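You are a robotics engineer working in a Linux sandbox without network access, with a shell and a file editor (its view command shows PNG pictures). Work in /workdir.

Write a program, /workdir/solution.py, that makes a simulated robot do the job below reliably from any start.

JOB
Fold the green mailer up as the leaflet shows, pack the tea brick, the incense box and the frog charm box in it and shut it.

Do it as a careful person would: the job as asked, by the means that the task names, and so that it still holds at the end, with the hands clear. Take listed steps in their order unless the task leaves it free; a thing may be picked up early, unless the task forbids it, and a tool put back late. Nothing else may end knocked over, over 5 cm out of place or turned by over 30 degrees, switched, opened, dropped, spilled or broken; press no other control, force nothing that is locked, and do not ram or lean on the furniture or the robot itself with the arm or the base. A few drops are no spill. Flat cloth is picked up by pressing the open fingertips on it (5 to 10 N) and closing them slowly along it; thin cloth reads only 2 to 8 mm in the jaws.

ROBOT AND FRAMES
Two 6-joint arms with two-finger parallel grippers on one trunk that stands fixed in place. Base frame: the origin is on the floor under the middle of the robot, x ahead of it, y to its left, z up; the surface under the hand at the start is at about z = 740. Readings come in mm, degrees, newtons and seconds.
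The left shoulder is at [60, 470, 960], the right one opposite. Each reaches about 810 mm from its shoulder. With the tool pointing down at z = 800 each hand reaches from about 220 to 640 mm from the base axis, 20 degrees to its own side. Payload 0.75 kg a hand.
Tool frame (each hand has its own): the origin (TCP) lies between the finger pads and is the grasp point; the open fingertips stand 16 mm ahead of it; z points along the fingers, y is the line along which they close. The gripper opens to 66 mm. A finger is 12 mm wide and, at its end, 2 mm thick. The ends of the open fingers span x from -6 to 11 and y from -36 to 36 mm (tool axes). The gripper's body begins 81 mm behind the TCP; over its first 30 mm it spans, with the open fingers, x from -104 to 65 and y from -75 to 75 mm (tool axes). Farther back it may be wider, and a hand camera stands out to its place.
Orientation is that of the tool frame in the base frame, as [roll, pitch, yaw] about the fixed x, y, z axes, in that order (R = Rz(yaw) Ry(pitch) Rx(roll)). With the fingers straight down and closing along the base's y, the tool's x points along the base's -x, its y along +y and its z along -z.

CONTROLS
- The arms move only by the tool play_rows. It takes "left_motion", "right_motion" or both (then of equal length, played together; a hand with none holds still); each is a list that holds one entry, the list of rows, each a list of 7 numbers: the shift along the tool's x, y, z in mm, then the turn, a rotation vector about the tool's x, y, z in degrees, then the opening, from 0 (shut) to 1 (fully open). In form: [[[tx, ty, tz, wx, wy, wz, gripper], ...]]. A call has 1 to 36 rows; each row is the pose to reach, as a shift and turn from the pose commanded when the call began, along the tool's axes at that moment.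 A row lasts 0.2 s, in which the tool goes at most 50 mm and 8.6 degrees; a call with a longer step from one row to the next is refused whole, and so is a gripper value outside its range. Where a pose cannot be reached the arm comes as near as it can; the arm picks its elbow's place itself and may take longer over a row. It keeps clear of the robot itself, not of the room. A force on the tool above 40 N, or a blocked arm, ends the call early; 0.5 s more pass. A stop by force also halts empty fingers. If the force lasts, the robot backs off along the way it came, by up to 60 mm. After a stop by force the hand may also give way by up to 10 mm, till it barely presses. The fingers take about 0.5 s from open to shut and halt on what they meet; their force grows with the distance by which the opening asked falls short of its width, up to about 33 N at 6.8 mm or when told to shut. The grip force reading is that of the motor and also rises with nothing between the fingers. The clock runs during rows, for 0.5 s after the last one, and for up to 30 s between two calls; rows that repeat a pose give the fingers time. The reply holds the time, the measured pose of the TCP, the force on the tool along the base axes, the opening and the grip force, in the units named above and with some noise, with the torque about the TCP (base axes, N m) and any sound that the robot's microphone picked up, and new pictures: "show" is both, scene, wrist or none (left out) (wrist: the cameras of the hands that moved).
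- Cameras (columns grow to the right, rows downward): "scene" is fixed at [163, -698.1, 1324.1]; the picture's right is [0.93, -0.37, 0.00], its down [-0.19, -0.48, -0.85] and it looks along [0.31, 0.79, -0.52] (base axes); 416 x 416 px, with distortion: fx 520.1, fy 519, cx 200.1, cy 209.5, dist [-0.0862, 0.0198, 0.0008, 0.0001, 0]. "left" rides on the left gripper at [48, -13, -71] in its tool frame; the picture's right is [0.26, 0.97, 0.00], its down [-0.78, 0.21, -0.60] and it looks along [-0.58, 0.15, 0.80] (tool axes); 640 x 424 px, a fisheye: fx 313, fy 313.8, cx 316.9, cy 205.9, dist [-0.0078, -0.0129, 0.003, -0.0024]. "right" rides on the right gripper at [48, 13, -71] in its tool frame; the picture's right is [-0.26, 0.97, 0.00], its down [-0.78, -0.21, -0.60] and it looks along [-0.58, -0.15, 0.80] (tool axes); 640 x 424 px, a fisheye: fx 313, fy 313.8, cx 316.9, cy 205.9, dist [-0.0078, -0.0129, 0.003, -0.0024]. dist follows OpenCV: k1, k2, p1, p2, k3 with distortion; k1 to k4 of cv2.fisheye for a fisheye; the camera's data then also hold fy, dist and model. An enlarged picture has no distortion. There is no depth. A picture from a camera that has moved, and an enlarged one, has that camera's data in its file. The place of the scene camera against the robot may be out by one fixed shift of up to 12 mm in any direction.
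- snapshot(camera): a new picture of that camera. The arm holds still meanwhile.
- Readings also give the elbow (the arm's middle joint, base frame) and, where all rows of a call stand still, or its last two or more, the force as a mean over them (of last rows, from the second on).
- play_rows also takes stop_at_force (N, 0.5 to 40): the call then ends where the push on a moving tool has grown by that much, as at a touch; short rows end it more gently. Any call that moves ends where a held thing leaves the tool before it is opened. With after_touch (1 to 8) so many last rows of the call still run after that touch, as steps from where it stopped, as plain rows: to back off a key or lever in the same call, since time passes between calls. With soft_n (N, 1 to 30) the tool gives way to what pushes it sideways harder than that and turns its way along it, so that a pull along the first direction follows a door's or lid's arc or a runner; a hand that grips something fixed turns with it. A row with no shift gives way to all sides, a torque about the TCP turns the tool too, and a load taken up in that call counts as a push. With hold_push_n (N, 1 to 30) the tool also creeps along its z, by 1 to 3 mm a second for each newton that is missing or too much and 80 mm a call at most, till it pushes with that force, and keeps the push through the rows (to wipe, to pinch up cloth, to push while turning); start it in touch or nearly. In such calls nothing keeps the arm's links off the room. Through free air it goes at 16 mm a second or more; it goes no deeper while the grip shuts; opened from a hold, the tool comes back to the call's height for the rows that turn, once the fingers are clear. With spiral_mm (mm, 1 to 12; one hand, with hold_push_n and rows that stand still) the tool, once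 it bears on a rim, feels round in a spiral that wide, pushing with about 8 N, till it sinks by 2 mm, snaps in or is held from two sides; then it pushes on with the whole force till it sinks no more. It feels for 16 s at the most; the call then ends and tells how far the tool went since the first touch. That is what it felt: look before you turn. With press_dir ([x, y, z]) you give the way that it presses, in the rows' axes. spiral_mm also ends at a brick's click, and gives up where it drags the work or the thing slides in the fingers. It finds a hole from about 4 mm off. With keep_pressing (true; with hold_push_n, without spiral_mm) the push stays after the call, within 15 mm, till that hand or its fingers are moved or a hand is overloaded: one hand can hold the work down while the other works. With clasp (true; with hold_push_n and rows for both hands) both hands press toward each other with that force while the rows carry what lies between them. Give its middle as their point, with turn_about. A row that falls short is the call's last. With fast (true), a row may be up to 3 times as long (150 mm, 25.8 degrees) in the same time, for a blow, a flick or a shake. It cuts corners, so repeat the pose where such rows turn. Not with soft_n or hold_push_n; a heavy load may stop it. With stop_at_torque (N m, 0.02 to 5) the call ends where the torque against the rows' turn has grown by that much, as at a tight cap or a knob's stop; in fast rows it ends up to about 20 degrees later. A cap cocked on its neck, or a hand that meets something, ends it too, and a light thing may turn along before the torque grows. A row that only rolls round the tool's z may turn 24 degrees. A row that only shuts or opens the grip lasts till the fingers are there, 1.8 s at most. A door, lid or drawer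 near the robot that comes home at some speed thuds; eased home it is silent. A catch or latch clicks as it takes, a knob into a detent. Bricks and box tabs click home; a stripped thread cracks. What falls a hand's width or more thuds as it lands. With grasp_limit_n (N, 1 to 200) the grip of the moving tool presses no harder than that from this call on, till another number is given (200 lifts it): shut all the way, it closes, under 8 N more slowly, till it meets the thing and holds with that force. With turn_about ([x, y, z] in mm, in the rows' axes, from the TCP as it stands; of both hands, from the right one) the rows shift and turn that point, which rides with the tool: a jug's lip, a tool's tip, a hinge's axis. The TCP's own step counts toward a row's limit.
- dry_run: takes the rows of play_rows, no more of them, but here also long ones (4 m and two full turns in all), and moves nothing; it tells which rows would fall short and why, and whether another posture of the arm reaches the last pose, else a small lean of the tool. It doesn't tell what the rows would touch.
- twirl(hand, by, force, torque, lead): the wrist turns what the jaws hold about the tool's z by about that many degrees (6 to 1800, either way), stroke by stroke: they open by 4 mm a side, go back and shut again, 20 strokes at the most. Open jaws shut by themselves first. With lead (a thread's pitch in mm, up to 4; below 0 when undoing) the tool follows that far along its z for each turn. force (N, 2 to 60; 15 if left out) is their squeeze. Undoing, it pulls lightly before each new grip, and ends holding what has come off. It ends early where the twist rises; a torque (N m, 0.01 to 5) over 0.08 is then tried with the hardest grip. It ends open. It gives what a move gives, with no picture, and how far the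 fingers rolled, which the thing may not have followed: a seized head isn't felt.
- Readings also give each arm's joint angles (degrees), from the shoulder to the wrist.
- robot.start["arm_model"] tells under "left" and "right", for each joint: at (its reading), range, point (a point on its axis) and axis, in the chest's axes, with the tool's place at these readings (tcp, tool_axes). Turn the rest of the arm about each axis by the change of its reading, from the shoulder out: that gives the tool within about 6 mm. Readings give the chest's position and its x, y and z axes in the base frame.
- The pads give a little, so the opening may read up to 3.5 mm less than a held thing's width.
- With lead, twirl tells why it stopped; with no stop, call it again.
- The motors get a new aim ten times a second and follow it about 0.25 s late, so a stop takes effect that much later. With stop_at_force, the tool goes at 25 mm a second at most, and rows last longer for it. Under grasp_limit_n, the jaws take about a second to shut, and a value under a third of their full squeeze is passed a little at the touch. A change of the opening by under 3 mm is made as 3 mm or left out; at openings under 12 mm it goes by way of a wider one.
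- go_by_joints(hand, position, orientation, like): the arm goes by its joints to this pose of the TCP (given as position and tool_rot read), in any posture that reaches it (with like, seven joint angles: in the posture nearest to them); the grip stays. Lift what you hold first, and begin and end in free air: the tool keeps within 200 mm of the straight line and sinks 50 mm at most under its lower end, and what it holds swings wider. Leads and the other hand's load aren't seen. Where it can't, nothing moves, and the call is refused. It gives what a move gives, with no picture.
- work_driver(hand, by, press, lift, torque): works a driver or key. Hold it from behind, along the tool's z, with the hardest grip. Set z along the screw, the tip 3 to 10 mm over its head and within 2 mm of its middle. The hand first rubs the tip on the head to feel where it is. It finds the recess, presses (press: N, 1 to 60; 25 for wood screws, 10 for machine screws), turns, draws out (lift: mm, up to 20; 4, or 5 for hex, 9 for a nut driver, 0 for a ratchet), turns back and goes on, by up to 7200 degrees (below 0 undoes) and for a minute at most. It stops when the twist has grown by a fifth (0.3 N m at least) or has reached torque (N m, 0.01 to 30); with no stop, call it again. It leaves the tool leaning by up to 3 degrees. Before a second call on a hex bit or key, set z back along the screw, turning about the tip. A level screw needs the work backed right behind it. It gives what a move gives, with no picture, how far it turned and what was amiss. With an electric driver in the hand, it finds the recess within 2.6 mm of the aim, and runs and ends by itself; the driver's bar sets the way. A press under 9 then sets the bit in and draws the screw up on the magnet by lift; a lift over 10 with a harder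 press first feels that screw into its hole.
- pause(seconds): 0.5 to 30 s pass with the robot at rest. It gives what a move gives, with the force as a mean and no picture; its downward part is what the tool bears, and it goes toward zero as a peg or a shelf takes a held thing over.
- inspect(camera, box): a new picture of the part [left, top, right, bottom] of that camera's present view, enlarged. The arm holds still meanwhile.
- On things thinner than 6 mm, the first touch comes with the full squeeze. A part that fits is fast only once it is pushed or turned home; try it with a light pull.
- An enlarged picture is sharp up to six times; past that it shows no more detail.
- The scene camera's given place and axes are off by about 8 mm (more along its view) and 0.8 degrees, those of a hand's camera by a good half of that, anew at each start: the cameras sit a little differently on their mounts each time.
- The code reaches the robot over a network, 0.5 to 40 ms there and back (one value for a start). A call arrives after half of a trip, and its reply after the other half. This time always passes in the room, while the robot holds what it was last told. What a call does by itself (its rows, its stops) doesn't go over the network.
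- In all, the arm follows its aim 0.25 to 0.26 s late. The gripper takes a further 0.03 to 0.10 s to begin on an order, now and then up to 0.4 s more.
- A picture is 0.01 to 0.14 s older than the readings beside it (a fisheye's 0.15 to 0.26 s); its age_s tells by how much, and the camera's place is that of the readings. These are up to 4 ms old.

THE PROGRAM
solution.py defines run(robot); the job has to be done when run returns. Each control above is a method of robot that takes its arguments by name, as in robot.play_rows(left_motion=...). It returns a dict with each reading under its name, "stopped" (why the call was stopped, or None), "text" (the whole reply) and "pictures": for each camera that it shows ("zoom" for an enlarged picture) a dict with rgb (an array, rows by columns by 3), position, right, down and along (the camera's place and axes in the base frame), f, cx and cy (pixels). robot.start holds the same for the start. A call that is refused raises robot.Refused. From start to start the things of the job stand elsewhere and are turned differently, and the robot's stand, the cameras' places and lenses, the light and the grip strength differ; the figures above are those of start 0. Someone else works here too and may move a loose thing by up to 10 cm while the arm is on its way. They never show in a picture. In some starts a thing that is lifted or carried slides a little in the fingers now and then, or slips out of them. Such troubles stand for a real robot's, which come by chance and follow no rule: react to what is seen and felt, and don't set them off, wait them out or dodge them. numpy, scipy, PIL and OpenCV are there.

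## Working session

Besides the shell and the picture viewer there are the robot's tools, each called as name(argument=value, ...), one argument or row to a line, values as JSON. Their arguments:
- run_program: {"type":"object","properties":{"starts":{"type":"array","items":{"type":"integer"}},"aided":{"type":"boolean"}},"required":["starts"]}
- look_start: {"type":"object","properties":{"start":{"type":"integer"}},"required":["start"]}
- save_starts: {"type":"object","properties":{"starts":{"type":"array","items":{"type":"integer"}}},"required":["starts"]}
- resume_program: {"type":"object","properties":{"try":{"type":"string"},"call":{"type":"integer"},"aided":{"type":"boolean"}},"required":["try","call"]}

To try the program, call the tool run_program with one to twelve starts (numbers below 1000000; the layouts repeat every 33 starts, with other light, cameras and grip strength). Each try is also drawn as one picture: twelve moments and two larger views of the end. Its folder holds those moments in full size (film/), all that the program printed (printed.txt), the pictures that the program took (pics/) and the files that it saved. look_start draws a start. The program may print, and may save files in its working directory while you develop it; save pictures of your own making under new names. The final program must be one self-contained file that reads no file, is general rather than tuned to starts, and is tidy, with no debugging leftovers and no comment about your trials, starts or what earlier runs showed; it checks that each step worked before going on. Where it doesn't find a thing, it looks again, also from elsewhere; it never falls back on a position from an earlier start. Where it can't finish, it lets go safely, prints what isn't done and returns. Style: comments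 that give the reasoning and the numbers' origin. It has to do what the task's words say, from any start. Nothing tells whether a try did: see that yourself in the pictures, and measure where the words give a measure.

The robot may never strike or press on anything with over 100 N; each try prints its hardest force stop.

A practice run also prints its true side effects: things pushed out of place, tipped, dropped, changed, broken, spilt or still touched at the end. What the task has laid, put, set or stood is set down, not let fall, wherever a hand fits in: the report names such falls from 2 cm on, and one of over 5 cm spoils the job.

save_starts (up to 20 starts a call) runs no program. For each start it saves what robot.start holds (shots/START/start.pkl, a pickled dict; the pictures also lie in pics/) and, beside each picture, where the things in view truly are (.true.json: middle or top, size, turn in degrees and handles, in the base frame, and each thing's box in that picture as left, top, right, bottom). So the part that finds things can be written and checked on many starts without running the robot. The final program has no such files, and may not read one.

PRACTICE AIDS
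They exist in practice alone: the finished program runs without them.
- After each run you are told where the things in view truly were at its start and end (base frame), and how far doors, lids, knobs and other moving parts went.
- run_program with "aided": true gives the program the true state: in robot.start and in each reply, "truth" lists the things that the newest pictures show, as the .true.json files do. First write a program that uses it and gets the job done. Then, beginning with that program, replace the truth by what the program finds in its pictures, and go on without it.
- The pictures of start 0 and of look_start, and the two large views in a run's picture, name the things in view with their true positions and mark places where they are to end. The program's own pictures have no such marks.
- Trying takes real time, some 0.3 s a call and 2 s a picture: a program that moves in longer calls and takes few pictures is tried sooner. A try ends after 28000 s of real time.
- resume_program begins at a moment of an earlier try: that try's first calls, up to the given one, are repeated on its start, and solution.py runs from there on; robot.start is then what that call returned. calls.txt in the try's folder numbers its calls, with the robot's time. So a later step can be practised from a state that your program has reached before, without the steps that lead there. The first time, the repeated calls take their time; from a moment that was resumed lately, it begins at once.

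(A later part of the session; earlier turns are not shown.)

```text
truly, parts that move: green mailer right wall top turns from 90 (shut) to 0 (open) degrees: -0 at the start, -0.5 to 110.9 on the way, 92.8 at the end; green mailer right inner wall turns from 90 (shut) to 0 (open) degrees: -0 at the start, -0 to 110.2 on the way, 86.6 at the end; green mailer right outer wall turns from 90 (shut) to 0 (open) degrees: -0 at the start, -0 to 90.4 on the way, 89.6 at the end; green mailer right front ear turns from 90 (shut) to 0 (open) degrees: -0 at the start, -27 to 170.5 on the way, 89.4 at the end; green mailer right back ear turns from 90 (shut) to 0 (open) degrees: 0 at the start, -28.6 to 167.9 on the way, 89.5 at the end; green mailer left back ear turns from 90 (shut) to 0 (open) degrees: 0 at the start, -28.6 to 171.7 on the way, 89.4 at the end; green mailer left outer wall turns from 90 (shut) to 0 (open) degrees: -0 at the start, -0 to 90.4 on the way, 89.6 at the end; green mailer left wall top turns from 90 (shut) to 0 (open) degrees: -0 at the start, -0.9 to 112.7 on the way, 94.8 at the end
The mailer is folded, packed and shut.

start 128950: the program ran to its end; ended at 2059 s after 699 calls; force stops 0; side effects: none; picture: runs/134_start128950/film.png
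truly, at the start (base frame, mm): green mailer middle [334.0, 112.0, 741.0], turned -82.0 degrees; tea brick middle [537.0, 318.0, 748.0], turned 61.0 degrees; green mailer inside top [338.0, 112.0, 743.0], turned -82.0 degrees; incense box middle [431.0, -199.0, 748.0], turned 112.0 degrees; frog charm box middle [615.0, -218.0, 748.0], turned 35.0 degrees; green mailer left back ear middle [400.0, 230.0, 741.0], turned to 0.0 degrees (shut 90.0, open 0.0); green mailer left outer wall middle [316.0, 232.0, 741.0], turned to -0.0 degrees (shut 90.0, open 0.0); green mailer left wall top middle [311.0, 269.0, 741.0], turned to -0.0 degrees (shut 90.0, open 0.0); green mailer back wall middle [417.0, 124.0, 741.0], turned to -0.0 degrees (shut 90.0, open 0.0); green mailer left inner wall middle [306.0, 304.0, 741.0], turned to -0.0 degrees (shut 90.0, open 0.0); green mailer left front ear middle [237.0, 206.0, 741.0], turned to -0.0 degrees (shut 90.0, open 0.0); green mailer left lid wing middle [484.0, 236.0, 741.0], turned to 0.0 degrees (shut 90.0, open 0.0); green mailer right inner wall middle [362.0, -81.0, 741.0], turned to -0.0 degrees (shut 90.0, open 0.0); green mailer front wall middle [251.0, 100.0, 741.0], turned to 0.0 degrees (shut 90.0, open 0.0); green mailer lid middle [499.0, 136.0, 741.0], turned to -0.0 degrees (shut 90.0, open 0.0); green mailer right wall top middle [357.0, -46.0, 741.0], turned to -0.0 degrees (shut 90.0, open 0.0)
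truly, at the end (base frame, mm): green mailer right wall top middle [402.0, -82.0, 808.0], turned to 94.8 degrees (shut 90.0, open 0.0); green mailer left wall top middle [402.0, 88.0, 808.0], turned to 94.7 degrees (shut 90.0, open 0.0); green mailer right outer wall middle [402.0, -86.0, 775.0], turned to 89.6 degrees (shut 90.0, open 0.0); green mailer right lid wing middle [404.0, -73.0, 782.0], turned to 91.7 degrees (shut 90.0, open 0.0); green mailer right inner wall middle [402.0, -79.0, 775.0], turned to 84.5 degrees (shut 90.0, open 0.0); green mailer left outer wall middle [402.0, 91.0, 775.0], turned to 89.6 degrees (shut 90.0, open 0.0); green mailer left lid wing middle [404.0, 79.0, 782.0], turned to 92.6 degrees (shut 90.0, open 0.0); green mailer left inner wall middle [402.0, 84.0, 775.0], turned to 84.6 degrees (shut 90.0, open 0.0); small yellow cup middle [360.0, -400.0, 759.0], turned -90.0 degrees; green mailer lid middle [402.0, 3.0, 806.0], turned to 91.5 degrees (shut 90.0, open 0.0); small teal cup middle [450.0, -400.0, 759.0], turned -90.0 degrees; green mailer front wall middle [351.0, 3.0, 775.0], turned to 89.2 degrees (shut 90.0, open 0.0); green mailer tuck flap middle [354.0, 3.0, 774.0], turned to 88.1 degrees (shut 90.0, open 0.0); green mailer back wall middle [452.0, 3.0, 775.0], turned to 91.1 degrees (shut 90.0, open 0.0); small white cup middle [540.0, -400.0, 759.0], turned -90.0 degrees; stepped side middle [475.0, -490.0, 811.0], turned -90.0 degrees
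truly, parts that move: green mailer left back ear turns from 90 (shut) to 0 (open) degrees: 0 at the start, -33 to 170.7 on the way, 89.4 at the end; green mailer left outer wall turns from 90 (shut) to 0 (open) degrees: -0 at the start, -0 to 90.4 on the way, 89.6 at the end; green mailer left wall top turns from 90 (shut) to 0 (open) degrees: -0 at the start, -0.4 to 108.6 on the way, 94.7 at the end; green mailer back wall turns from 90 (shut) to 0 (open) degrees: -0 at the start, -0 to 150.3 on the way, 91.1 at the end; green mailer left inner wall turns from 90 (shut) to 0 (open) degrees: -0 at the start, -0 to 111.4 on the way, 84.6 at the end; green mailer left front ear turns from 90 (shut) to 0 (open) degrees: -0 at the start, -29.9 to 171.8 on the way, 89.4 at the end; green mailer left lid wing turns from 90 (shut) to 0 (open) degrees: 0 at the start, 0 to 171.9 on the way, 92.6 at the end; green mailer right inner wall turns from 90 (shut) to 0 (open) degrees: -0 at the start, -0 to 111.5 on the way, 84.5 at the end
The mailer is folded, packed and shut.
```

```bash
cd /workdir/src; cat > td.py <<'E'
def trial(b):
    b.survey(); b.tie(); b.find_items()
    for a in b.arms.values(): b.say('errors',a.name,a.errors,'watch',a.watch_error)
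    b.mark('cal')
    for step in(b.make_room,b.raise_walls,b.fold_ears,b.make_sides):
        step(); b.mark(step.__name__)
E
./mk.sh td.py; sed -n 114,137p j_plan.py; sed -n 516,545p g_fold.py; tail -14 ../runs/134_start284466/calls.txt | tr '\n' ';'; echo;  sed -n 95,183p ../runs/134_start412/calls.txt | awk '{printf "%s %s %s; ", $1,$2,substr($4,1,4)}' | cut -c1-900
```

```text
    def fold_ears(self):
        """An ear has to be bent by 170 degrees to stay square."""
        for side, wall in itertools.product((1, -1), ('back', 'front')):
            self.face(side)
            self.achieve('folding the ears in',
                         (lambda _: self.fold_ear(wall, 170), self.bent_by(78, (wall + ' ear', 1))))
        self.mark('ears')

    def make_sides(self):
        """Each side is lifted by its far edge, pulled up, and rolled in over the ears till its tab is home."""
        self.achieve('standing the back wall up', (lambda _: self.stand_back_wall(), self.bent_by(81, 'back')))
        middle = Flap(SIDE_CREASES[1:], ('inner', 1), (-10, INNER_END))
        for side in (1, -1):
            self.face(side)
            self.achieve('raising the side walls and rolling them in',
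                         (lambda n: self.scoop(INNER_FLAP, 66, [(12, 10), (6, 0), (6, -20), (0, -20)], 10 + 2 * n),
                          self.bent_by(15, *SIDE_CREASES[1:])),
                         (lambda _: self.lift_by(middle, ('side', 1), 7, 70, [BASE_POINTS] * 2, 0),
                          self.bent_by(18, ('side', 1))),
                         (lambda n: self.roll_side(n == 3), lambda: ('side', self.side) not in self.creases))
            self.mark(f'side{side}')
        self.hands_off()

    def is_inside(self, item):
    def roll_side(self, last_try):
        """Rolls a side in while the other hand holds the front wall. Once it is home, its creases are fixed."""
        if not self.other.push.any() or self.aim(self.other).at[2] < 30:
            self.hands_off()
            self.locate()
            stroke = sum(self.crease_stroke() + self.roll_stroke(), [])
            self.hold_front(self.sweep(self.own, stroke + [stroke[-1].moved(90 * UP, grip=.5)]), force=14)
        if self.fold(('side', 1)) < 75:
            self.locked.discard(self.side)
            self.roll_over()
            if not self.stays_rolled():
                return
        self.press_home()
        # A wall that stays through press after press is home, even if its click went unheard.
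        if self.stays_rolled() and (self.side in self.locked or last_try):
            hidden = [*SIDE_CREASES, ('front ear', 1), ('back ear', 1)]
            self.mailer = self.shaped(dict.fromkeys([*hidden, 'front', 'back'], 90))
            self.creases = [name for name in self.creases if name not in map(self.key, hidden)]
            self.locked.add(self.side)
            self.let_go(self.other)

279 795.7 s play_rows;280 798.5 s play_rows;281 800.6 s go_by_joints;282 805.7 s play_rows;283 806.8 s go_by_joints;284 807.6 s go_by_joints;285 809.7 s play_rows;286 811.1 s play_rows;287 811.9 s go_by_joints;288 813.2 s play_rows;289 815.4 s play_rows;290 821.6 s play_rows;291 829.4 s play_rows;292 831.8 s play_rows;
95 267.0 play; 96 267.0 snap; 97 271.8 play; 98 275.9 play; 99 275.9 snap; 100 280.3 play; 101 280.4 snap; 102 280.5 snap; 103 285.5 play; 104 287.5 play; 105 289.8 play; 106 291.3 play; 107 291.4 snap; 108 299.3 play; 109 301.4 play; 110 304.0 play; 111 305.5 play; 112 306.9 play; 113 310.0 play; 114 311.3 play; 115 313.3 play; 116 318.4 play; 117 320.2 play; 118 322.3 play; 119 329.9 play; 120 329.9 snap; 121 338.5 play; 122 340.6 play; 123 343.2 play; 124 344.7 play; 125 347.3 play; 126 348.6 play; 127 350.5 play; 128 355.7 play; 129 357.5 play; 130 359.6 play; 131 367.2 play; 132 367.2 snap; 133 375.6 play; 134 377.7 play; 135 380.2 play; 136 381.8 play; 137 384.3 play; 138 385.7 play; 139 387.6 play; 140 392.8 play; 141 394.6 play; 142 396.7 play; 143 404.3 play; 144 404.3 snap; 145 412.7 play; 146 414.8 play; 147 417.4 play; 148 418.9 play; 149 421.5 play; 150 423.0 play; 151 424.9
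```

run_program(
  starts=[412,73019,284466],
  aided=true,
)

```text
start 412: the program ran to its end; ended at 1493 s after 501 calls; force stops 0; side effects: none; picture: runs/135_start412/film.png
truly, at the start (base frame, mm): green mailer middle [330.0, -129.0, 741.0], turned -86.0 degrees; tea brick middle [437.0, 205.0, 748.0], turned -101.0 degrees; green mailer inside top [334.0, -129.0, 743.0], turned -86.0 degrees; incense box middle [341.0, -417.0, 748.0], turned -5.0 degrees; frog charm box middle [468.0, -385.0, 748.0], turned -30.0 degrees; green mailer left outer wall middle [321.0, -8.0, 741.0], turned to -0.0 degrees (shut 90.0, open 0.0); green mailer left front ear middle [240.0, -29.0, 741.0], turned to -0.0 degrees (shut 90.0, open 0.0); green mailer left wall top middle [318.0, 29.0, 741.0], turned to -0.0 degrees (shut 90.0, open 0.0); green mailer left inner wall middle [315.0, 65.0, 741.0], turned to -0.0 degrees (shut 90.0, open 0.0); green mailer left back ear middle [404.0, -16.0, 741.0], turned to 0.0 degrees (shut 90.0, open 0.0); green mailer front wall middle [247.0, -136.0, 741.0], turned to 0.0 degrees (shut 90.0, open 0.0); green mailer back wall middle [414.0, -123.0, 741.0], turned to -0.0 degrees (shut 90.0, open 0.0); green mailer left lid wing middle [488.0, -15.0, 741.0], turned to 0.0 degrees (shut 90.0, open 0.0); green mailer right inner wall middle [345.0, -323.0, 741.0], turned to -0.0 degrees (shut 90.0, open 0.0); green mailer right wall top middle [342.0, -288.0, 741.0], turned to -0.0 degrees (shut 90.0, open 0.0); green mailer right front ear middle [256.0, -242.0, 741.0], turned to -0.0 degrees (shut 90.0, open 0.0)
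truly, at the end (base frame, mm): green mailer middle [403.0, -1.0, 741.0], turned -94.0 degrees; tea brick middle [288.0, 287.0, 748.0], turned -90.0 degrees; green mailer inside top [407.0, -2.0, 743.0], turned -94.0 degrees; incense box middle [341.0, -417.0, 748.0], turned -5.0 degrees; frog charm box middle [468.0, -385.0, 748.0], turned -30.0 degrees; green mailer right lid wing middle [446.0, -106.0, 857.0], turned to 1.3 degrees (shut 90.0, open 0.0); green mailer left lid wing middle [461.0, 96.0, 857.0], turned to 0.1 degrees (shut 90.0, open 0.0); green mailer right wall top middle [397.0, -86.0, 809.0], turned to 84.7 degrees (shut 90.0, open 0.0); green mailer left wall top middle [409.0, 84.0, 808.0], turned to 91.6 degrees (shut 90.0, open 0.0); green mailer tuck flap middle [451.0, -5.0, 936.0], turned to 6.8 degrees (shut 90.0, open 0.0); green mailer right outer wall middle [396.0, -90.0, 775.0], turned to 89.6 degrees (shut 90.0, open 0.0); green mailer right inner wall middle [397.0, -83.0, 776.0], turned to 94.7 degrees (shut 90.0, open 0.0); green mailer left front ear middle [380.0, 86.0, 774.0], turned to 89.4 degrees (shut 90.0, open 0.0); green mailer left outer wall middle [409.0, 87.0, 775.0], turned to 89.6 degrees (shut 90.0, open 0.0); green mailer left inner wall middle [409.0, 80.0, 776.0], turned to 87.8 degrees (shut 90.0, open 0.0); green mailer left back ear middle [438.0, 81.0, 774.0], turned to 89.4 degrees (shut 90.0, open 0.0)
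truly, parts that move: green mailer left outer wall turns from 90 (shut) to 0 (open) degrees: -0 at the start, -0 to 90.5 on the way, 89.6 at the end; green mailer left front ear turns from 90 (shut) to 0 (open) degrees: -0 at the start, -27.5 to 172 on the way, 89.4 at the end; green mailer left wall top turns from 90 (shut) to 0 (open) degrees: -0 at the start, -0.3 to 104.7 on the way, 91.6 at the end; green mailer left inner wall turns from 90 (shut) to 0 (open) degrees: -0 at the start, -0 to 110.7 on the way, 87.8 at the end; green mailer left back ear turns from 90 (shut) to 0 (open) degrees: 0 at the start, -29.7 to 170.5 on the way, 89.4 at the end; green mailer front wall turns from 90 (shut) to 0 (open) degrees: 0 at the start, 0 to 148.6 on the way, 89.1 at the end; green mailer back wall turns from 90 (shut) to 0 (open) degrees: -0 at the start, -0 to 149.5 on the way, 89.4 at the end; green mailer left lid wing turns from 90 (shut) to 0 (open) degrees: 0 at the start, 0 to 0.1 on the way, 0.1 at the end
END 501 1492.8

start 73019: the program ran to its end; ended at 1657 s after 558 calls; force stops 0; side effects: none; picture: runs/135_start73019/film.png
truly, at the start (base frame, mm): green mailer middle [365.0, 118.0, 741.0], turned -81.0 degrees; tea brick middle [466.0, 354.0, 748.0], turned -22.0 degrees; green mailer inside top [369.0, 118.0, 743.0], turned -81.0 degrees; incense box middle [575.0, -132.0, 748.0], turned 123.0 degrees; frog charm box middle [525.0, -41.0, 748.0], turned -141.0 degrees; green mailer right inner wall middle [394.0, -75.0, 741.0], turned to -0.0 degrees (shut 90.0, open 0.0); green mailer right wall top middle [389.0, -39.0, 741.0], turned to -0.0 degrees (shut 90.0, open 0.0); green mailer right outer wall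 middle [383.0, -3.0, 741.0], turned to -0.0 degrees (shut 90.0, open 0.0); green mailer right front ear middle [299.0, -1.0, 741.0], turned to -0.0 degrees (shut 90.0, open 0.0); green mailer left lid wing middle [514.0, 243.0, 741.0], turned to 0.0 degrees (shut 90.0, open 0.0); green mailer left back ear middle [430.0, 236.0, 741.0], turned to 0.0 degrees (shut 90.0, open 0.0); green mailer left inner wall middle [335.0, 310.0, 741.0], turned to -0.0 degrees (shut 90.0, open 0.0); green mailer right back ear middle [463.0, 24.0, 741.0], turned to 0.0 degrees (shut 90.0, open 0.0); green mailer left wall top middle [341.0, 275.0, 741.0], turned to -0.0 degrees (shut 90.0, open 0.0); green mailer left outer wall middle [346.0, 238.0, 741.0], turned to -0.0 degrees (shut 90.0, open 0.0); green mailer front wall middle [282.0, 105.0, 741.0], turned to 0.0 degrees (shut 90.0, open 0.0)
truly, at the end (base frame, mm): green mailer middle [392.0, -2.0, 741.0], turned -90.0 degrees; tea brick middle [289.0, 333.0, 748.0], turned -91.0 degrees; green mailer inside top [396.0, -2.0, 743.0], turned -90.0 degrees; incense box middle [527.0, -244.0, 748.0], turned 44.0 degrees; frog charm box middle [286.0, -215.0, 748.0], turned -93.0 degrees; green mailer left lid wing middle [444.0, 99.0, 857.0], turned to 0.0 degrees (shut 90.0, open 0.0); green mailer right lid wing middle [444.0, -104.0, 857.0], turned to 0.8 degrees (shut 90.0, open 0.0); green mailer left wall top middle [392.0, 83.0, 808.0], turned to 92.0 degrees (shut 90.0, open 0.0); green mailer right wall top middle [393.0, -87.0, 809.0], turned to 88.0 degrees (shut 90.0, open 0.0); green mailer left outer wall middle [392.0, 86.0, 775.0], turned to 89.6 degrees (shut 90.0, open 0.0); green mailer tuck flap middle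 [441.0, -2.0, 936.0], turned to 6.6 degrees (shut 90.0, open 0.0); green mailer left front ear middle [364.0, 83.0, 774.0], turned to 89.4 degrees (shut 90.0, open 0.0); green mailer left inner wall middle [392.0, 79.0, 776.0], turned to 87.4 degrees (shut 90.0, open 0.0); green mailer left back ear middle [421.0, 83.0, 774.0], turned to 89.4 degrees (shut 90.0, open 0.0); green mailer right outer wall middle [393.0, -91.0, 775.0], turned to 89.6 degrees (shut 90.0, open 0.0); green mailer right front ear middle [364.0, -87.0, 774.0], turned to 89.4 degrees (shut 90.0, open 0.0)
truly, parts that move: green mailer right inner wall turns from 90 (shut) to 0 (open) degrees: -0 at the start, -0 to 109.4 on the way, 91.4 at the end; green mailer right wall top turns from 90 (shut) to 0 (open) degrees: -0 at the start, -0.5 to 113 on the way, 88 at the end; green mailer right outer wall turns from 90 (shut) to 0 (open) degrees: -0 at the start, -0.1 to 90.4 on the way, 89.6 at the end; green mailer right front ear turns from 90 (shut) to 0 (open) degrees: -0 at the start, -28.2 to 168 on the way, 89.4 at the end; green mailer left lid wing turns from 90 (shut) to 0 (open) degrees: 0 at the start, 0 to 0.1 on the way, 0 at the end; green mailer left back ear turns from 90 (shut) to 0 (open) degrees: 0 at the start, -31.9 to 170.2 on the way, 89.4 at the end; green mailer left inner wall turns from 90 (shut) to 0 (open) degrees: -0 at the start, -0 to 111.5 on the way, 87.4 at the end; green mailer right back ear turns from 90 (shut) to 0 (open) degrees: 0 at the start, -31.9 to 168.3 on the way, 89.4 at the end
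END 558 1657.2

start 284466: the program ran to its end; ended at 1604 s after 553 calls; force stops 0; side effects: none; picture: runs/135_start284466/film.png
truly, at the start (base frame, mm): green mailer middle [260.0, 7.0, 741.0], turned -93.0 degrees; tea brick middle [424.0, 247.0, 748.0], turned -97.0 degrees; green mailer inside top [264.0, 6.0, 743.0], turned -93.0 degrees; incense box middle [340.0, -283.0, 748.0], turned -109.0 degrees; frog charm box middle [465.0, -219.0, 748.0], turned 24.0 degrees; green mailer right back ear middle [336.0, -105.0, 741.0], turned to 0.0 degrees (shut 90.0, open 0.0); green mailer right lid wing middle [419.0, -105.0, 741.0], turned to 0.0 degrees (shut 90.0, open 0.0); green mailer left back ear middle [348.0, 108.0, 741.0], turned to 0.0 degrees (shut 90.0, open 0.0); green mailer right inner wall middle [248.0, -188.0, 741.0], turned to -0.0 degrees (shut 90.0, open 0.0); green mailer left outer wall middle [267.0, 128.0, 741.0], turned to -0.0 degrees (shut 90.0, open 0.0); green mailer left wall top middle [269.0, 165.0, 741.0], turned to -0.0 degrees (shut 90.0, open 0.0); green mailer right wall top middle [250.0, -152.0, 741.0], turned to -0.0 degrees (shut 90.0, open 0.0); green mailer left inner wall middle [271.0, 201.0, 741.0], turned to -0.0 degrees (shut 90.0, open 0.0); green mailer right outer wall middle [252.0, -115.0, 741.0], turned to -0.0 degrees (shut 90.0, open 0.0); green mailer left lid wing middle [431.0, 98.0, 741.0], turned to 0.0 degrees (shut 90.0, open 0.0); green mailer back wall middle [344.0, 1.0, 741.0], turned to -0.0 degrees (shut 90.0, open 0.0)
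truly, at the end (base frame, mm): green mailer middle [412.0, 0.0, 741.0], turned -92.0 degrees; tea brick middle [537.0, 251.0, 748.0], turned -46.0 degrees; green mailer inside top [416.0, 0.0, 743.0], turned -92.0 degrees; incense box middle [298.0, -290.0, 748.0], turned -90.0 degrees; frog charm box middle [498.0, -287.0, 748.0], turned 90.0 degrees; green mailer right lid wing middle [459.0, -104.0, 857.0], turned to -0.1 degrees (shut 90.0, open 0.0); green mailer left lid wing middle [466.0, 99.0, 857.0], turned to 1.2 degrees (shut 90.0, open 0.0); green mailer right wall top middle [408.0, -85.0, 809.0], turned to 86.8 degrees (shut 90.0, open 0.0); green mailer left wall top middle [415.0, 85.0, 809.0], turned to 88.6 degrees (shut 90.0, open 0.0); green mailer tuck flap middle [460.0, -2.0, 936.0], turned to 6.6 degrees (shut 90.0, open 0.0); green mailer right outer wall middle [408.0, -89.0, 775.0], turned to 89.6 degrees (shut 90.0, open 0.0); green mailer left front ear middle [386.0, 86.0, 774.0], turned to 89.4 degrees (shut 90.0, open 0.0); green mailer right inner wall middle [408.0, -81.0, 776.0], turned to 92.6 degrees (shut 90.0, open 0.0); green mailer left outer wall middle [415.0, 88.0, 775.0], turned to 89.6 degrees (shut 90.0, open 0.0); green mailer left inner wall middle [415.0, 81.0, 776.0], turned to 90.7 degrees (shut 90.0, open 0.0); green mailer left back ear middle [444.0, 84.0, 774.0], turned to 89.4 degrees (shut 90.0, open 0.0)
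truly, parts that move: green mailer right back ear turns from 90 (shut) to 0 (open) degrees: 0 at the start, -31.7 to 169.9 on the way, 89.4 at the end; green mailer right lid wing turns from 90 (shut) to 0 (open) degrees: 0 at the start, -0.1 to 0.1 on the way, -0.1 at the end; green mailer left back ear turns from 90 (shut) to 0 (open) degrees: 0 at the start, -31.7 to 168.7 on the way, 89.4 at the end; green mailer right inner wall turns from 90 (shut) to 0 (open) degrees: -0 at the start, -0 to 112.6 on the way, 92.6 at the end; green mailer left outer wall turns from 90 (shut) to 0 (open) degrees: -0 at the start, -1.3 to 90.6 on the way, 89.6 at the end; green mailer left wall top turns from 90 (shut) to 0 (open) degrees: -0 at the start, -0.3 to 88.8 on the way, 88.6 at the end; green mailer right wall top turns from 90 (shut) to 0 (open) degrees: -0 at the start, -0.1 to 103.6 on the way, 86.8 at the end; green mailer left inner wall turns from 90 (shut) to 0 (open) degrees: -0 at the start, -0 to 113.8 on the way, 90.7 at the end
END 553 1603.8
```

```bash
cd /workdir; cp dev/solution_134.py solution.py; d=$(ls -d runs/*_start412 | tail -1); echo $d; grep errors $d/trace.txt; grep -A60 "mark make_room" $d/trace.txt | cut -c1-170 | head -52; for s in 73019 284466; do d=$(ls -d runs/*_start$s | tail -1); echo $d; grep -E "errors|TROUBLE|! " $d/trace.txt | cut -c1-330 | head -9; done
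```

```text
runs/135_start412
54 errors left [-1.4 -0.  -0.   3.2  0.7  0.7  3.   2.6  0.5  8.6 -4.6 -9.2 -0.1  0.  -0.5] watch [-0.1  0.6 -1.1 -0.2  0.  -0. ]
54 errors right [-0.4  0.2 -0.7  2.9 -2.3 -0.5 -3.  -2.6 -1.4 -3.1 -1.2 -1.   0.1 -0.2 -0.5] watch [-0.4  0.  -0.1  0.1 -0.  -0.1]
100 == mark make_room t 281.3
102 look 2 0 mis 0 d 0.2 1.0 -0.2
102 # lifting the front wall -1 stage 0 [0] m 351 -12 43 
102      choose (90, 0) 32.0
102      pin [22. 35.  3.] [-0.5  0.3 -0.8] 50.0
106      press [ 0.  6. 20.]
107 look 1 0 mis 0 d -0.1 0.6 -0.4
111      press [ 3. -0.  6.]
114    loaded at -96 46 3 miss -4.0 0.8 -0.6 F -17 1 9 gap 40.3 | oF 8 4 20 | m 348.0 -16.0 42.7 0.0 
115    up at -60 48 57 miss 8.0 3.3 2.5 F 0 0 -2 gap 0.0 | oF 8 4 21 | m 349.2 -14.6 43.1 0.0 
119 look 1 0 mis 0 d 0.3 0.2 -0.0 front=-0
119 # lifting the front wall -1 stage 0 [1] m 353 -14 44 
119      choose (90, 0) 32.0
123      press [ 5. -1.  8.]
126    loaded at -97 45 2 miss -4.2 0.2 -0.7 F -17 -0 11 gap 37.7 | oF 8 -1 20 | m 349.4 -14.4 43.2 0.0 
127    up at -60 49 58 miss 8.9 4.0 3.8 F -1 -0 -1 gap 0.4 | oF 9 -1 22 | m 350.2 -14.0 43.7 0.0 front=2
131 look 1 0 mis 0 d 0.2 0.3 -0.0 front=2
131 # lifting the front wall -1 stage 0 [2] m 354 -13 44 
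131      choose (90, 0) 32.0
135      press [ 3. -1.  9.]
138    loaded at -96 46 3 miss -3.3 0.2 -0.4 F -20 1 8 gap 38.9 | oF 10 0 23 | m 350.2 -13.8 43.9 0.0 
139    up at -62 48 54 miss 6.5 2.8 1.8 F -4 -1 -2 gap 12.6 | oF 10 1 23 | m 350.4 -13.8 44.0 0.0 front=73
143 look 1 0 mis 0 d -0.1 0.2 -0.1 front=34
143 # lifting the front wall -1 stage 1 [3] m 354 -13 45 front=33
143 == mark front1 t 404.4
143 # raising the back wall 1 stage 0 [0, 0, 0] m 354 -13 45 
143      choose (90, 12) 29.6
146      pin [150. -10.   3.] [ 0.7 -0.  -0.7] 50.0
151      press [ 6. -0. 23.]
152 look 1 0 mis 0 d 0.1 0.6 -0.2
156      press [ 2. -3. 10.]
159    loaded at 256 21 5 miss 2.5 1.2 -0.7 F 12 1 8 gap 43.7 | oF 1 1 26 | m 353.2 -11.4 44.2 0.0 
160    up at 232 21 54 miss 1.2 1.4 -0.2 F 10 5 6 gap 43.3 | oF -1 1 26 | m 353.0 -12.0 44.4 0.0 tuck=52
164 look 1 0 mis 0 d 0.8 1.4 -0.2 tuck=20
164 # raising the back wall 1 stage 1 [1, 0, 0] m 357 -10 45 tuck=23
164      choose (-90, 12) 29.6
166      pin [140. -10.   3.] [ 0.6  0.3 -0.7] 50.0
170      press [ 9.  0. 21.]
171 look 1 0 mis 0 d 0.9 1.3 -0.2
173    cam at 208 19 45 miss 7.8 -0.7 2.0 F 3 1 -1 gap 46.6 | oF 7 0 22 | m 355.4 -8.8 44.9 0.0 tuck=73
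174    pinched at 223 21 41 miss 0.0 1.2 1.6 F -0 2 -2 gap 1.9 | oF 4 -0 22 | m 355.4 -9.2 44.9 0.0 tuck=79
176      pin [   0. -145.    3.] [ 0.3  0.6 -0.7] 25.3
180      press [ 6. -1. 20.]
182    pulled at -38 20 185 miss 2.0 -0.4 2.9 F 2 4 -1 gap 1.9 | oF 4 1 20 | m 353.8 -10.7 45.2 0.0 back=114 lid=6 tuck=-18
186 look 1 0 mis 0 d 0.7 0.9 0.2 back=54 tuck=8
186 # raising the back wall 1 stage 2 [1, 1, 0] m 358 -9 46 back=53 lid=1 tuck=7
186      choose (-112, 24) 12.3
188    there at 11 -42 37 miss 14.6 -7.3 11.0 F 8 3 4 gap 0.0 | oF 0 1 22 | m 353.3 -11.0 45.3 0.0 back=140 BE-=-7
189    16 at 10 -41 34 miss 12.9 -6.0 7.6 F 3 -8 13 gap 0.0 | oF 1 1 19 | m 353.3 -11.0 45.3 0.0 back=144 BE+=-15 BE-=-15
190    23 at 9 -40 31 miss 12.5 -5.0 4.7 F 5 -5 18 gap 0.0 | oF 2 1 20 | m 353.3 -11.0 45.3 0.0 back=147 BE+=-23 BE-=-23
191    29 at 9 -38 28 miss 12.4 -3.5 2.2 F 4 -6 21 gap 0.0 | oF 2 1 20 | m 353.3 -11.0 45.3 0.0 back=150 BE+=-30 BE-=-30
195 look 1 0 mis 0 d 0.1 1.6 -0.1 back=84
runs/135_start73019
60 errors left [ 0.  -0.2 -0.1 -1.4 -2.2 -0.6 -7.6  1.2 -1.1 -2.3  3.2  0.2  0.3 -0.2  0.5] watch [-0.5  0.5 -0.4  0.   0.  -0.1]
60 errors right [-0.5  0.1 -0.3  3.2  0.5  1.5  7.6 -1.2 -0.5  1.9 -0.2  4.3  0.1 -0.2  3.9] watch [-0.1 -0.3 -0.2  0.1  0.1 -0. ]
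426 ! ['stopped in row 11 (left hand): the held thing left the tool; the commanded pose is now the measured one']
431 ! ['heard: click']
532 ! ['heard: click']
runs/135_start284466
54 errors left [ 0.  -0.5  0.3  0.3  2.3 -0.8  1.5 -0.4 -1.1  1.5  6.1 -2.1 -0.3 -0.2  0.5] watch [-0.4  0.5 -0.7  0.1 -0.  -0.1]
54 errors right [ 0.2  0.2 -0.1 -1.   2.   3.  -1.5  0.4  0.3 -2.   1.2  5.3  0.2  0.6  1.1] watch [ 0.4  0.2  0.7  0.   0.1 -0. ]
430 ! ['stopped in row 10 (left hand): the held thing left the tool; the commanded pose is now the measured one']
435 ! ['heard: click']
520 ! ['stopped in row 11 (right hand): the held thing left the tool; the commanded pose is now the measured one']
525 ! ['heard: click']
```

```bash
cd /workdir/src; ls -la; wc -l *.py; cat mk.sh; cat j_plan.py
```

```text
total 224
drwxr-xr-x  2 agent agent  4096 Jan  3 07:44 .
drwxr-xr-x 10 agent agent  4096 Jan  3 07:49 ..
-rw-r--r--  1 agent agent  2061 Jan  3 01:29 a_math.py
-rw-r--r--  1 agent agent  9386 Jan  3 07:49 b_arm.py
-rw-r--r--  1 agent agent  8426 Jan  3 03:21 c_card.py
-rw-r--r--  1 agent agent 22244 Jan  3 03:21 d_see.py
-rw-r--r--  1 agent agent  3807 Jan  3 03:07 dry.py
-rw-r--r--  1 agent agent 16626 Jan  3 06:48 e_move.py
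-rw-r--r--  1 agent agent  2689 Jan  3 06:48 f_job.py
-rw-r--r--  1 agent agent 31441 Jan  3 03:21 g_fold.py
-rw-r--r--  1 agent agent  6844 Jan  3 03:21 h_shut.py
-rw-r--r--  1 agent agent 12125 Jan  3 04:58 i_pack.py
-rw-r--r--  1 agent agent  8797 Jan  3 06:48 j_plan.py
-rw-r--r--  1 agent agent  3524 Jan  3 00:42 k_look.py
-rwxr-xr-x  1 agent agent  1392 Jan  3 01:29 mk.sh
-rw-r--r--  1 agent agent  1007 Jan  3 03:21 s_run.py
-rw-r--r--  1 agent agent   198 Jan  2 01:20 t1.py
-rw-r--r--  1 agent agent   329 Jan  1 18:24 t2.py
-rw-r--r--  1 agent agent   438 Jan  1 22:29 t3.py
-rw-r--r--  1 agent agent   602 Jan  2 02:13 t4.py
-rw-r--r--  1 agent agent  1564 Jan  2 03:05 t5.py
-rw-r--r--  1 agent agent   610 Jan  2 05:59 t6.py
-rw-r--r--  1 agent agent   948 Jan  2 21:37 t7.py
-rw-r--r--  1 agent agent   475 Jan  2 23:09 t8.py
-rw-r--r--  1 agent agent   394 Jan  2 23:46 t9.py
-rw-r--r--  1 agent agent   429 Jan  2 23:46 ta.py
-rw-r--r--  1 agent agent    64 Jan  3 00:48 tb.py
-rw-r--r--  1 agent agent   367 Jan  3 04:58 tc.py
-rw-r--r--  1 agent agent   263 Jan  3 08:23 td.py
-rw-r--r--  1 agent agent  7130 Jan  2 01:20 z_dev.py
    79 a_math.py
   169 b_arm.py
   166 c_card.py
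   387 d_see.py
    63 dry.py
   313 e_move.py
    47 f_job.py
   536 g_fold.py
   117 h_shut.py
   216 i_pack.py
   174 j_plan.py
    72 k_look.py
    22 s_run.py
     5 t1.py
     5 t2.py
     5 t3.py
     9 t4.py
    30 t5.py
     8 t6.py
    15 t7.py
     8 t8.py
     6 t9.py
     6 ta.py
     3 tb.py
    10 tc.py
     6 td.py
    90 z_dev.py
  2567 total
#!/bin/bash
# [ST="088_start25@382 088_start5@side1"] mk.sh trial.py embeds those states;  mk.sh alone builds the final program
cd /workdir/src; cat [a-s]_*.py > ../solution.py
if [ -n "$1" ]; then
  if [ -n "$ST" ]; then python3 - >> ../solution.py <<PY
import glob,sys,os,pickle
out=[]
for spec in '$ST'.split():
    d,name=spec.split('@'); d='/workdir/runs/'+d; marks=[l.split() for l in open(d+'/marks.txt')]
    n=int(name if name.isdigit() else dict(marks)[name]); f=f'{d}/at_{n}.pkl'
    if not os.path.exists(f):
        st=pickle.load(open(d+'/state_%s.pkl'%[m for m,c in marks if int(c)<=n][-1],'rb'))
        e=[x for x in pickle.load(open(d+'/log.pkl','rb')) if x['n']==n][0]
        if name.isdigit():
            for k in(1,-1): st['arms'][k].update(e['arm'][k])
            st['mailer']=e['mailer']; st['rest'].update(n=n,side=e['side'],seen={},t=e.get('time',0))
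        pickle.dump(st,open(f,'wb'))
    out.append(open(f,'rb').read()); print(spec,n,file=sys.stderr)
print('STATE=',out)
PY
  fi
  cat z_dev.py "$@" >> ../solution.py
else
  sed -i -E '/^\s*self\.(report\w*|peek\w*|mark)\(/d' ../solution.py
  python3 - <<'PY'
import re
s=open('/workdir/solution.py').read()
s=re.sub(r'(?<=\S)\n+(    # -- )',r'\n\n\1',s)
s=re.sub(r'(?<=\S)\n+(# ------|def run)',r'\n\n\n\1',s)
open('/workdir/solution.py','w').write(s.rstrip()+'\n')
PY
fi
python3 -m py_compile ../solution.py
    # -- The steps in their order

    def recover(self):
        """After a step has gone wrong: whatever is carried is set down, and both hands back off."""
        for arm in self.arms.values():
            try:
                if arm.load and arm.gap > 20:
                    self.put_back(arm)
                arm.load = None
                if self.mailer and not np.allclose(arm.goal, self.WATCH, atol=3):  # else it touches nothing
                    self.let_go(arm)
            except Trouble:
                self.anchor(arm)
        self.hands_off()

    def put_back(self, arm):
        """Lowers the item that the arm carries to the table, or to the mailer's floor if it is over that."""
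        pose = self.aim(arm)
        if abs(pose.at[0]) < 100 and 45 < abs(pose.at[1]) < 150:
            pose = pose.moved(Y * (170 * np.sign(pose.at[1]) - pose.at[1]))
        self.go(arm, pose, pose.moved((CARD + 5 - pose.at[2]) * UP), speed=6)
        self.release(arm, 5)

    def achieve(self, what, *stages, tries=4, on_items=False):
        """Works through the stages (action, test), looking after each action which is the last whose test holds.
        An action is told how often it has been tried. Actions on the items look at their results themselves."""
        tried = [0] * len(stages)
        while True:
            if not on_items:
                self.locate()
            stage = max((k + 1 for k, (_, test) in enumerate(stages) if test()), default=0)
            self.report_stage(what, stage, tried)
            if stage == len(stages):
                return
            if tried[stage] == tries:
                raise Trouble(what)
            try:
                if not on_items:
                    self.keep_in_place(1 if tried[stage] else 2.2)
                stages[stage][0](tried[stage])
            except Trouble as trouble:
                self.report_trouble(trouble)
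                print(f'A setback in {what}: {trouble}.')
                self.recover()
                if on_items:
                    self.locate()
                    self.find_items()
            tried[stage] += 1

    def bent_by(self, angle, *creases):
        return lambda: self.fold(*creases) >= angle

    def place_blank(self, x, y, yaw):
        """Brings the mailer to a place and makes that its station. A near miss is put up with in the end."""
        side, self.station = self.side, None
        move = self.tow if min(self.fold(('front ear', 1)), self.fold(('front ear', -1))) > 70 else self.slide
        try:
            self.achieve('sliding the mailer into place',
                         (lambda _: move(x, y, yaw), lambda: self.astray(x, y, yaw) < 1), tries=5)
        except Trouble:
            if self.astray(x, y, yaw) > 4:
                raise
        finally:
            self.station = x, y, yaw
            self.face(side)

    def astray(self, x, y, yaw):
        """How far the mailer is from a place, in units of what one slide may miss by: 8 mm or 3 degrees."""
        return max(norm(self.mailer.origin - (x, y, TABLE)) / 8, abs(wrap(self.mailer.yaw - yaw)) / 3)

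    def keep_in_place(self, limit):
        """The strokes leave the arms little to spare, so a mailer that has strayed is brought back."""
        if self.station and self.astray(*self.station) > limit:
            self.place_blank(*self.station)

    def make_room(self):
        """The blank is laid aslant, so that both its ends are in reach, and what lies in the way is set aside. If there
        is no place for that yet, there is one once the blank has moved."""
        def bother(slant):
            needed = self.needed_room(slant)
            return abs(wrap(slant[2] - self.mailer.yaw)) / 25 + sum(
                1 if self.free_places(item, needed) else 4 for item in self.items if self.is_in_the_way(item, needed))
        slant = min(SLANT_PLACES, key=bother)
        for _ in range(2):
            needed = self.needed_room(slant)
            for item in self.items:
                self.achieve(f'setting the {item.name} aside', (lambda _: self.set_aside(item, needed), lambda: not (
                    self.is_in_the_way(item, needed) and self.free_places(item, needed))), tries=7, on_items=True)
            if self.astray(*slant) < 1:
                break
            self.place_blank(*slant)
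            self.find_items()
        self.station = slant

    def raise_walls(self):
        """A crease keeps only half of its bend, so each wall is bent nearly flat onto the base."""
        near = -self.lid_side()
        self.face(near)
        self.achieve('lifting the front wall', (lambda n: self.scoop(FRONT_FLAP, 50, [(22, 35)], 12 + 1.5 * n),
                                                self.bent_by(12, 'front')), tries=6)
        self.mark('front1')
        self.face(-near)
        on_lid, on_side = [(160, -10), (150, -10), (140, -10), (140, -45), (126, -10)], [(0, -145), (0, -152)]
        self.achieve('raising the back wall',
                     (lambda n: self.scoop(TUCK_FLAP, 50, on_lid, 10 + 3 * n), self.bent_by(12, 'tuck')),
                     (lambda _: self.lift_by(TUCK_FLAP, 'back', 0, 120, [on_lid, on_side], -12),
                      self.bent_by(40, 'back')),
                     (lambda _: self.raise_back(), self.bent_by(74, 'back')))
        self.mark('back')
        self.place_blank(*SQUARE_PLACE)
        self.mark('square')
        self.achieve('raising the front wall', (lambda _: self.raise_front(), self.bent_by(74, 'front')))

    def fold_ears(self):
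        """An ear has to be bent by 170 degrees to stay square."""
        for side, wall in itertools.product((1, -1), ('back', 'front')):
            self.face(side)
            self.achieve('folding the ears in',
                         (lambda _: self.fold_ear(wall, 170), self.bent_by(78, (wall + ' ear', 1))))
        self.mark('ears')

    def make_sides(self):
        """Each side is lifted by its far edge, pulled up, and rolled in over the ears till its tab is home."""
        self.achieve('standing the back wall up', (lambda _: self.stand_back_wall(), self.bent_by(81, 'back')))
        middle = Flap(SIDE_CREASES[1:], ('inner', 1), (-10, INNER_END))
        for side in (1, -1):
            self.face(side)
            self.achieve('raising the side walls and rolling them in',
                         (lambda n: self.scoop(INNER_FLAP, 66, [(12, 10), (6, 0), (6, -20), (0, -20)], 10 + 2 * n),
                          self.bent_by(15, *SIDE_CREASES[1:])),
                         (lambda _: self.lift_by(middle, ('side', 1), 7, 70, [BASE_POINTS] * 2, 0),
                          self.bent_by(18, ('side', 1))),
                         (lambda n: self.roll_side(n == 3), lambda: ('side', self.side) not in self.creases))
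            self.mark(f'side{side}')
        self.hands_off()

    def is_inside(self, item):
        return np.abs(self.local(item.at)[:2] / (WALL, EAR)).max() < 1

    def pack(self):
        """The two long boxes go side by side on the floor, a fingertip apart, and the small one on the tea brick. That
        leaves 30 mm at each end for the lid's wings, which come down aslant."""
        self.locate()
        self.keep_in_place(2.2)
        self.find_items()
        tea, side = self.items[0], np.sign(self.items[0].at[1])
        for item, y, height in zip(self.items, (23, -28, 16), (0, 0, tea.size[2])):
            self.achieve(f'packing the {item.name}',
                         (lambda _: self.put_in(item, y * side, height), lambda: self.is_inside(item)),
                         tries=7, on_items=True)
            self.packed.append(item)
        self.things.clear()

    def fold_and_shut(self, tried):
        """A wing that has caught on something may be bent back, which is hard to see edge on: it is folded anew."""
        last = self.lid_side()  # that hand goes on to shut it
        if self.fold('lid') < 15:  # beyond that the wings are already in the box
            self.face(1)
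            self.achieve('folding the tuck flap', (lambda n: self.fold_tuck(112 + 8 * n), self.bent_by(45, 'tuck')))
            self.mark('tuck')
            for side in (-last, last):
                self.face(side)
                if tried:
                    self.fold_wing(172)
                self.achieve('folding the wings', (lambda n: self.fold_wing(171 + n), self.bent_by(86, ('wing', 1))))
            self.mark('wings')
        self.face(last)
        self.shut()

    def close_lid(self):
        self.achieve('shutting the lid', (self.fold_and_shut, self.bent_by(64, 'lid')),
                     (lambda _: self.press_lid(), self.bent_by(88, 'lid')))
        if min(map(self.fold, ('tuck', ('wing', 1), ('wing', -1)))) < 60:
            raise Trouble('a flap of the lid has stayed outside')
```

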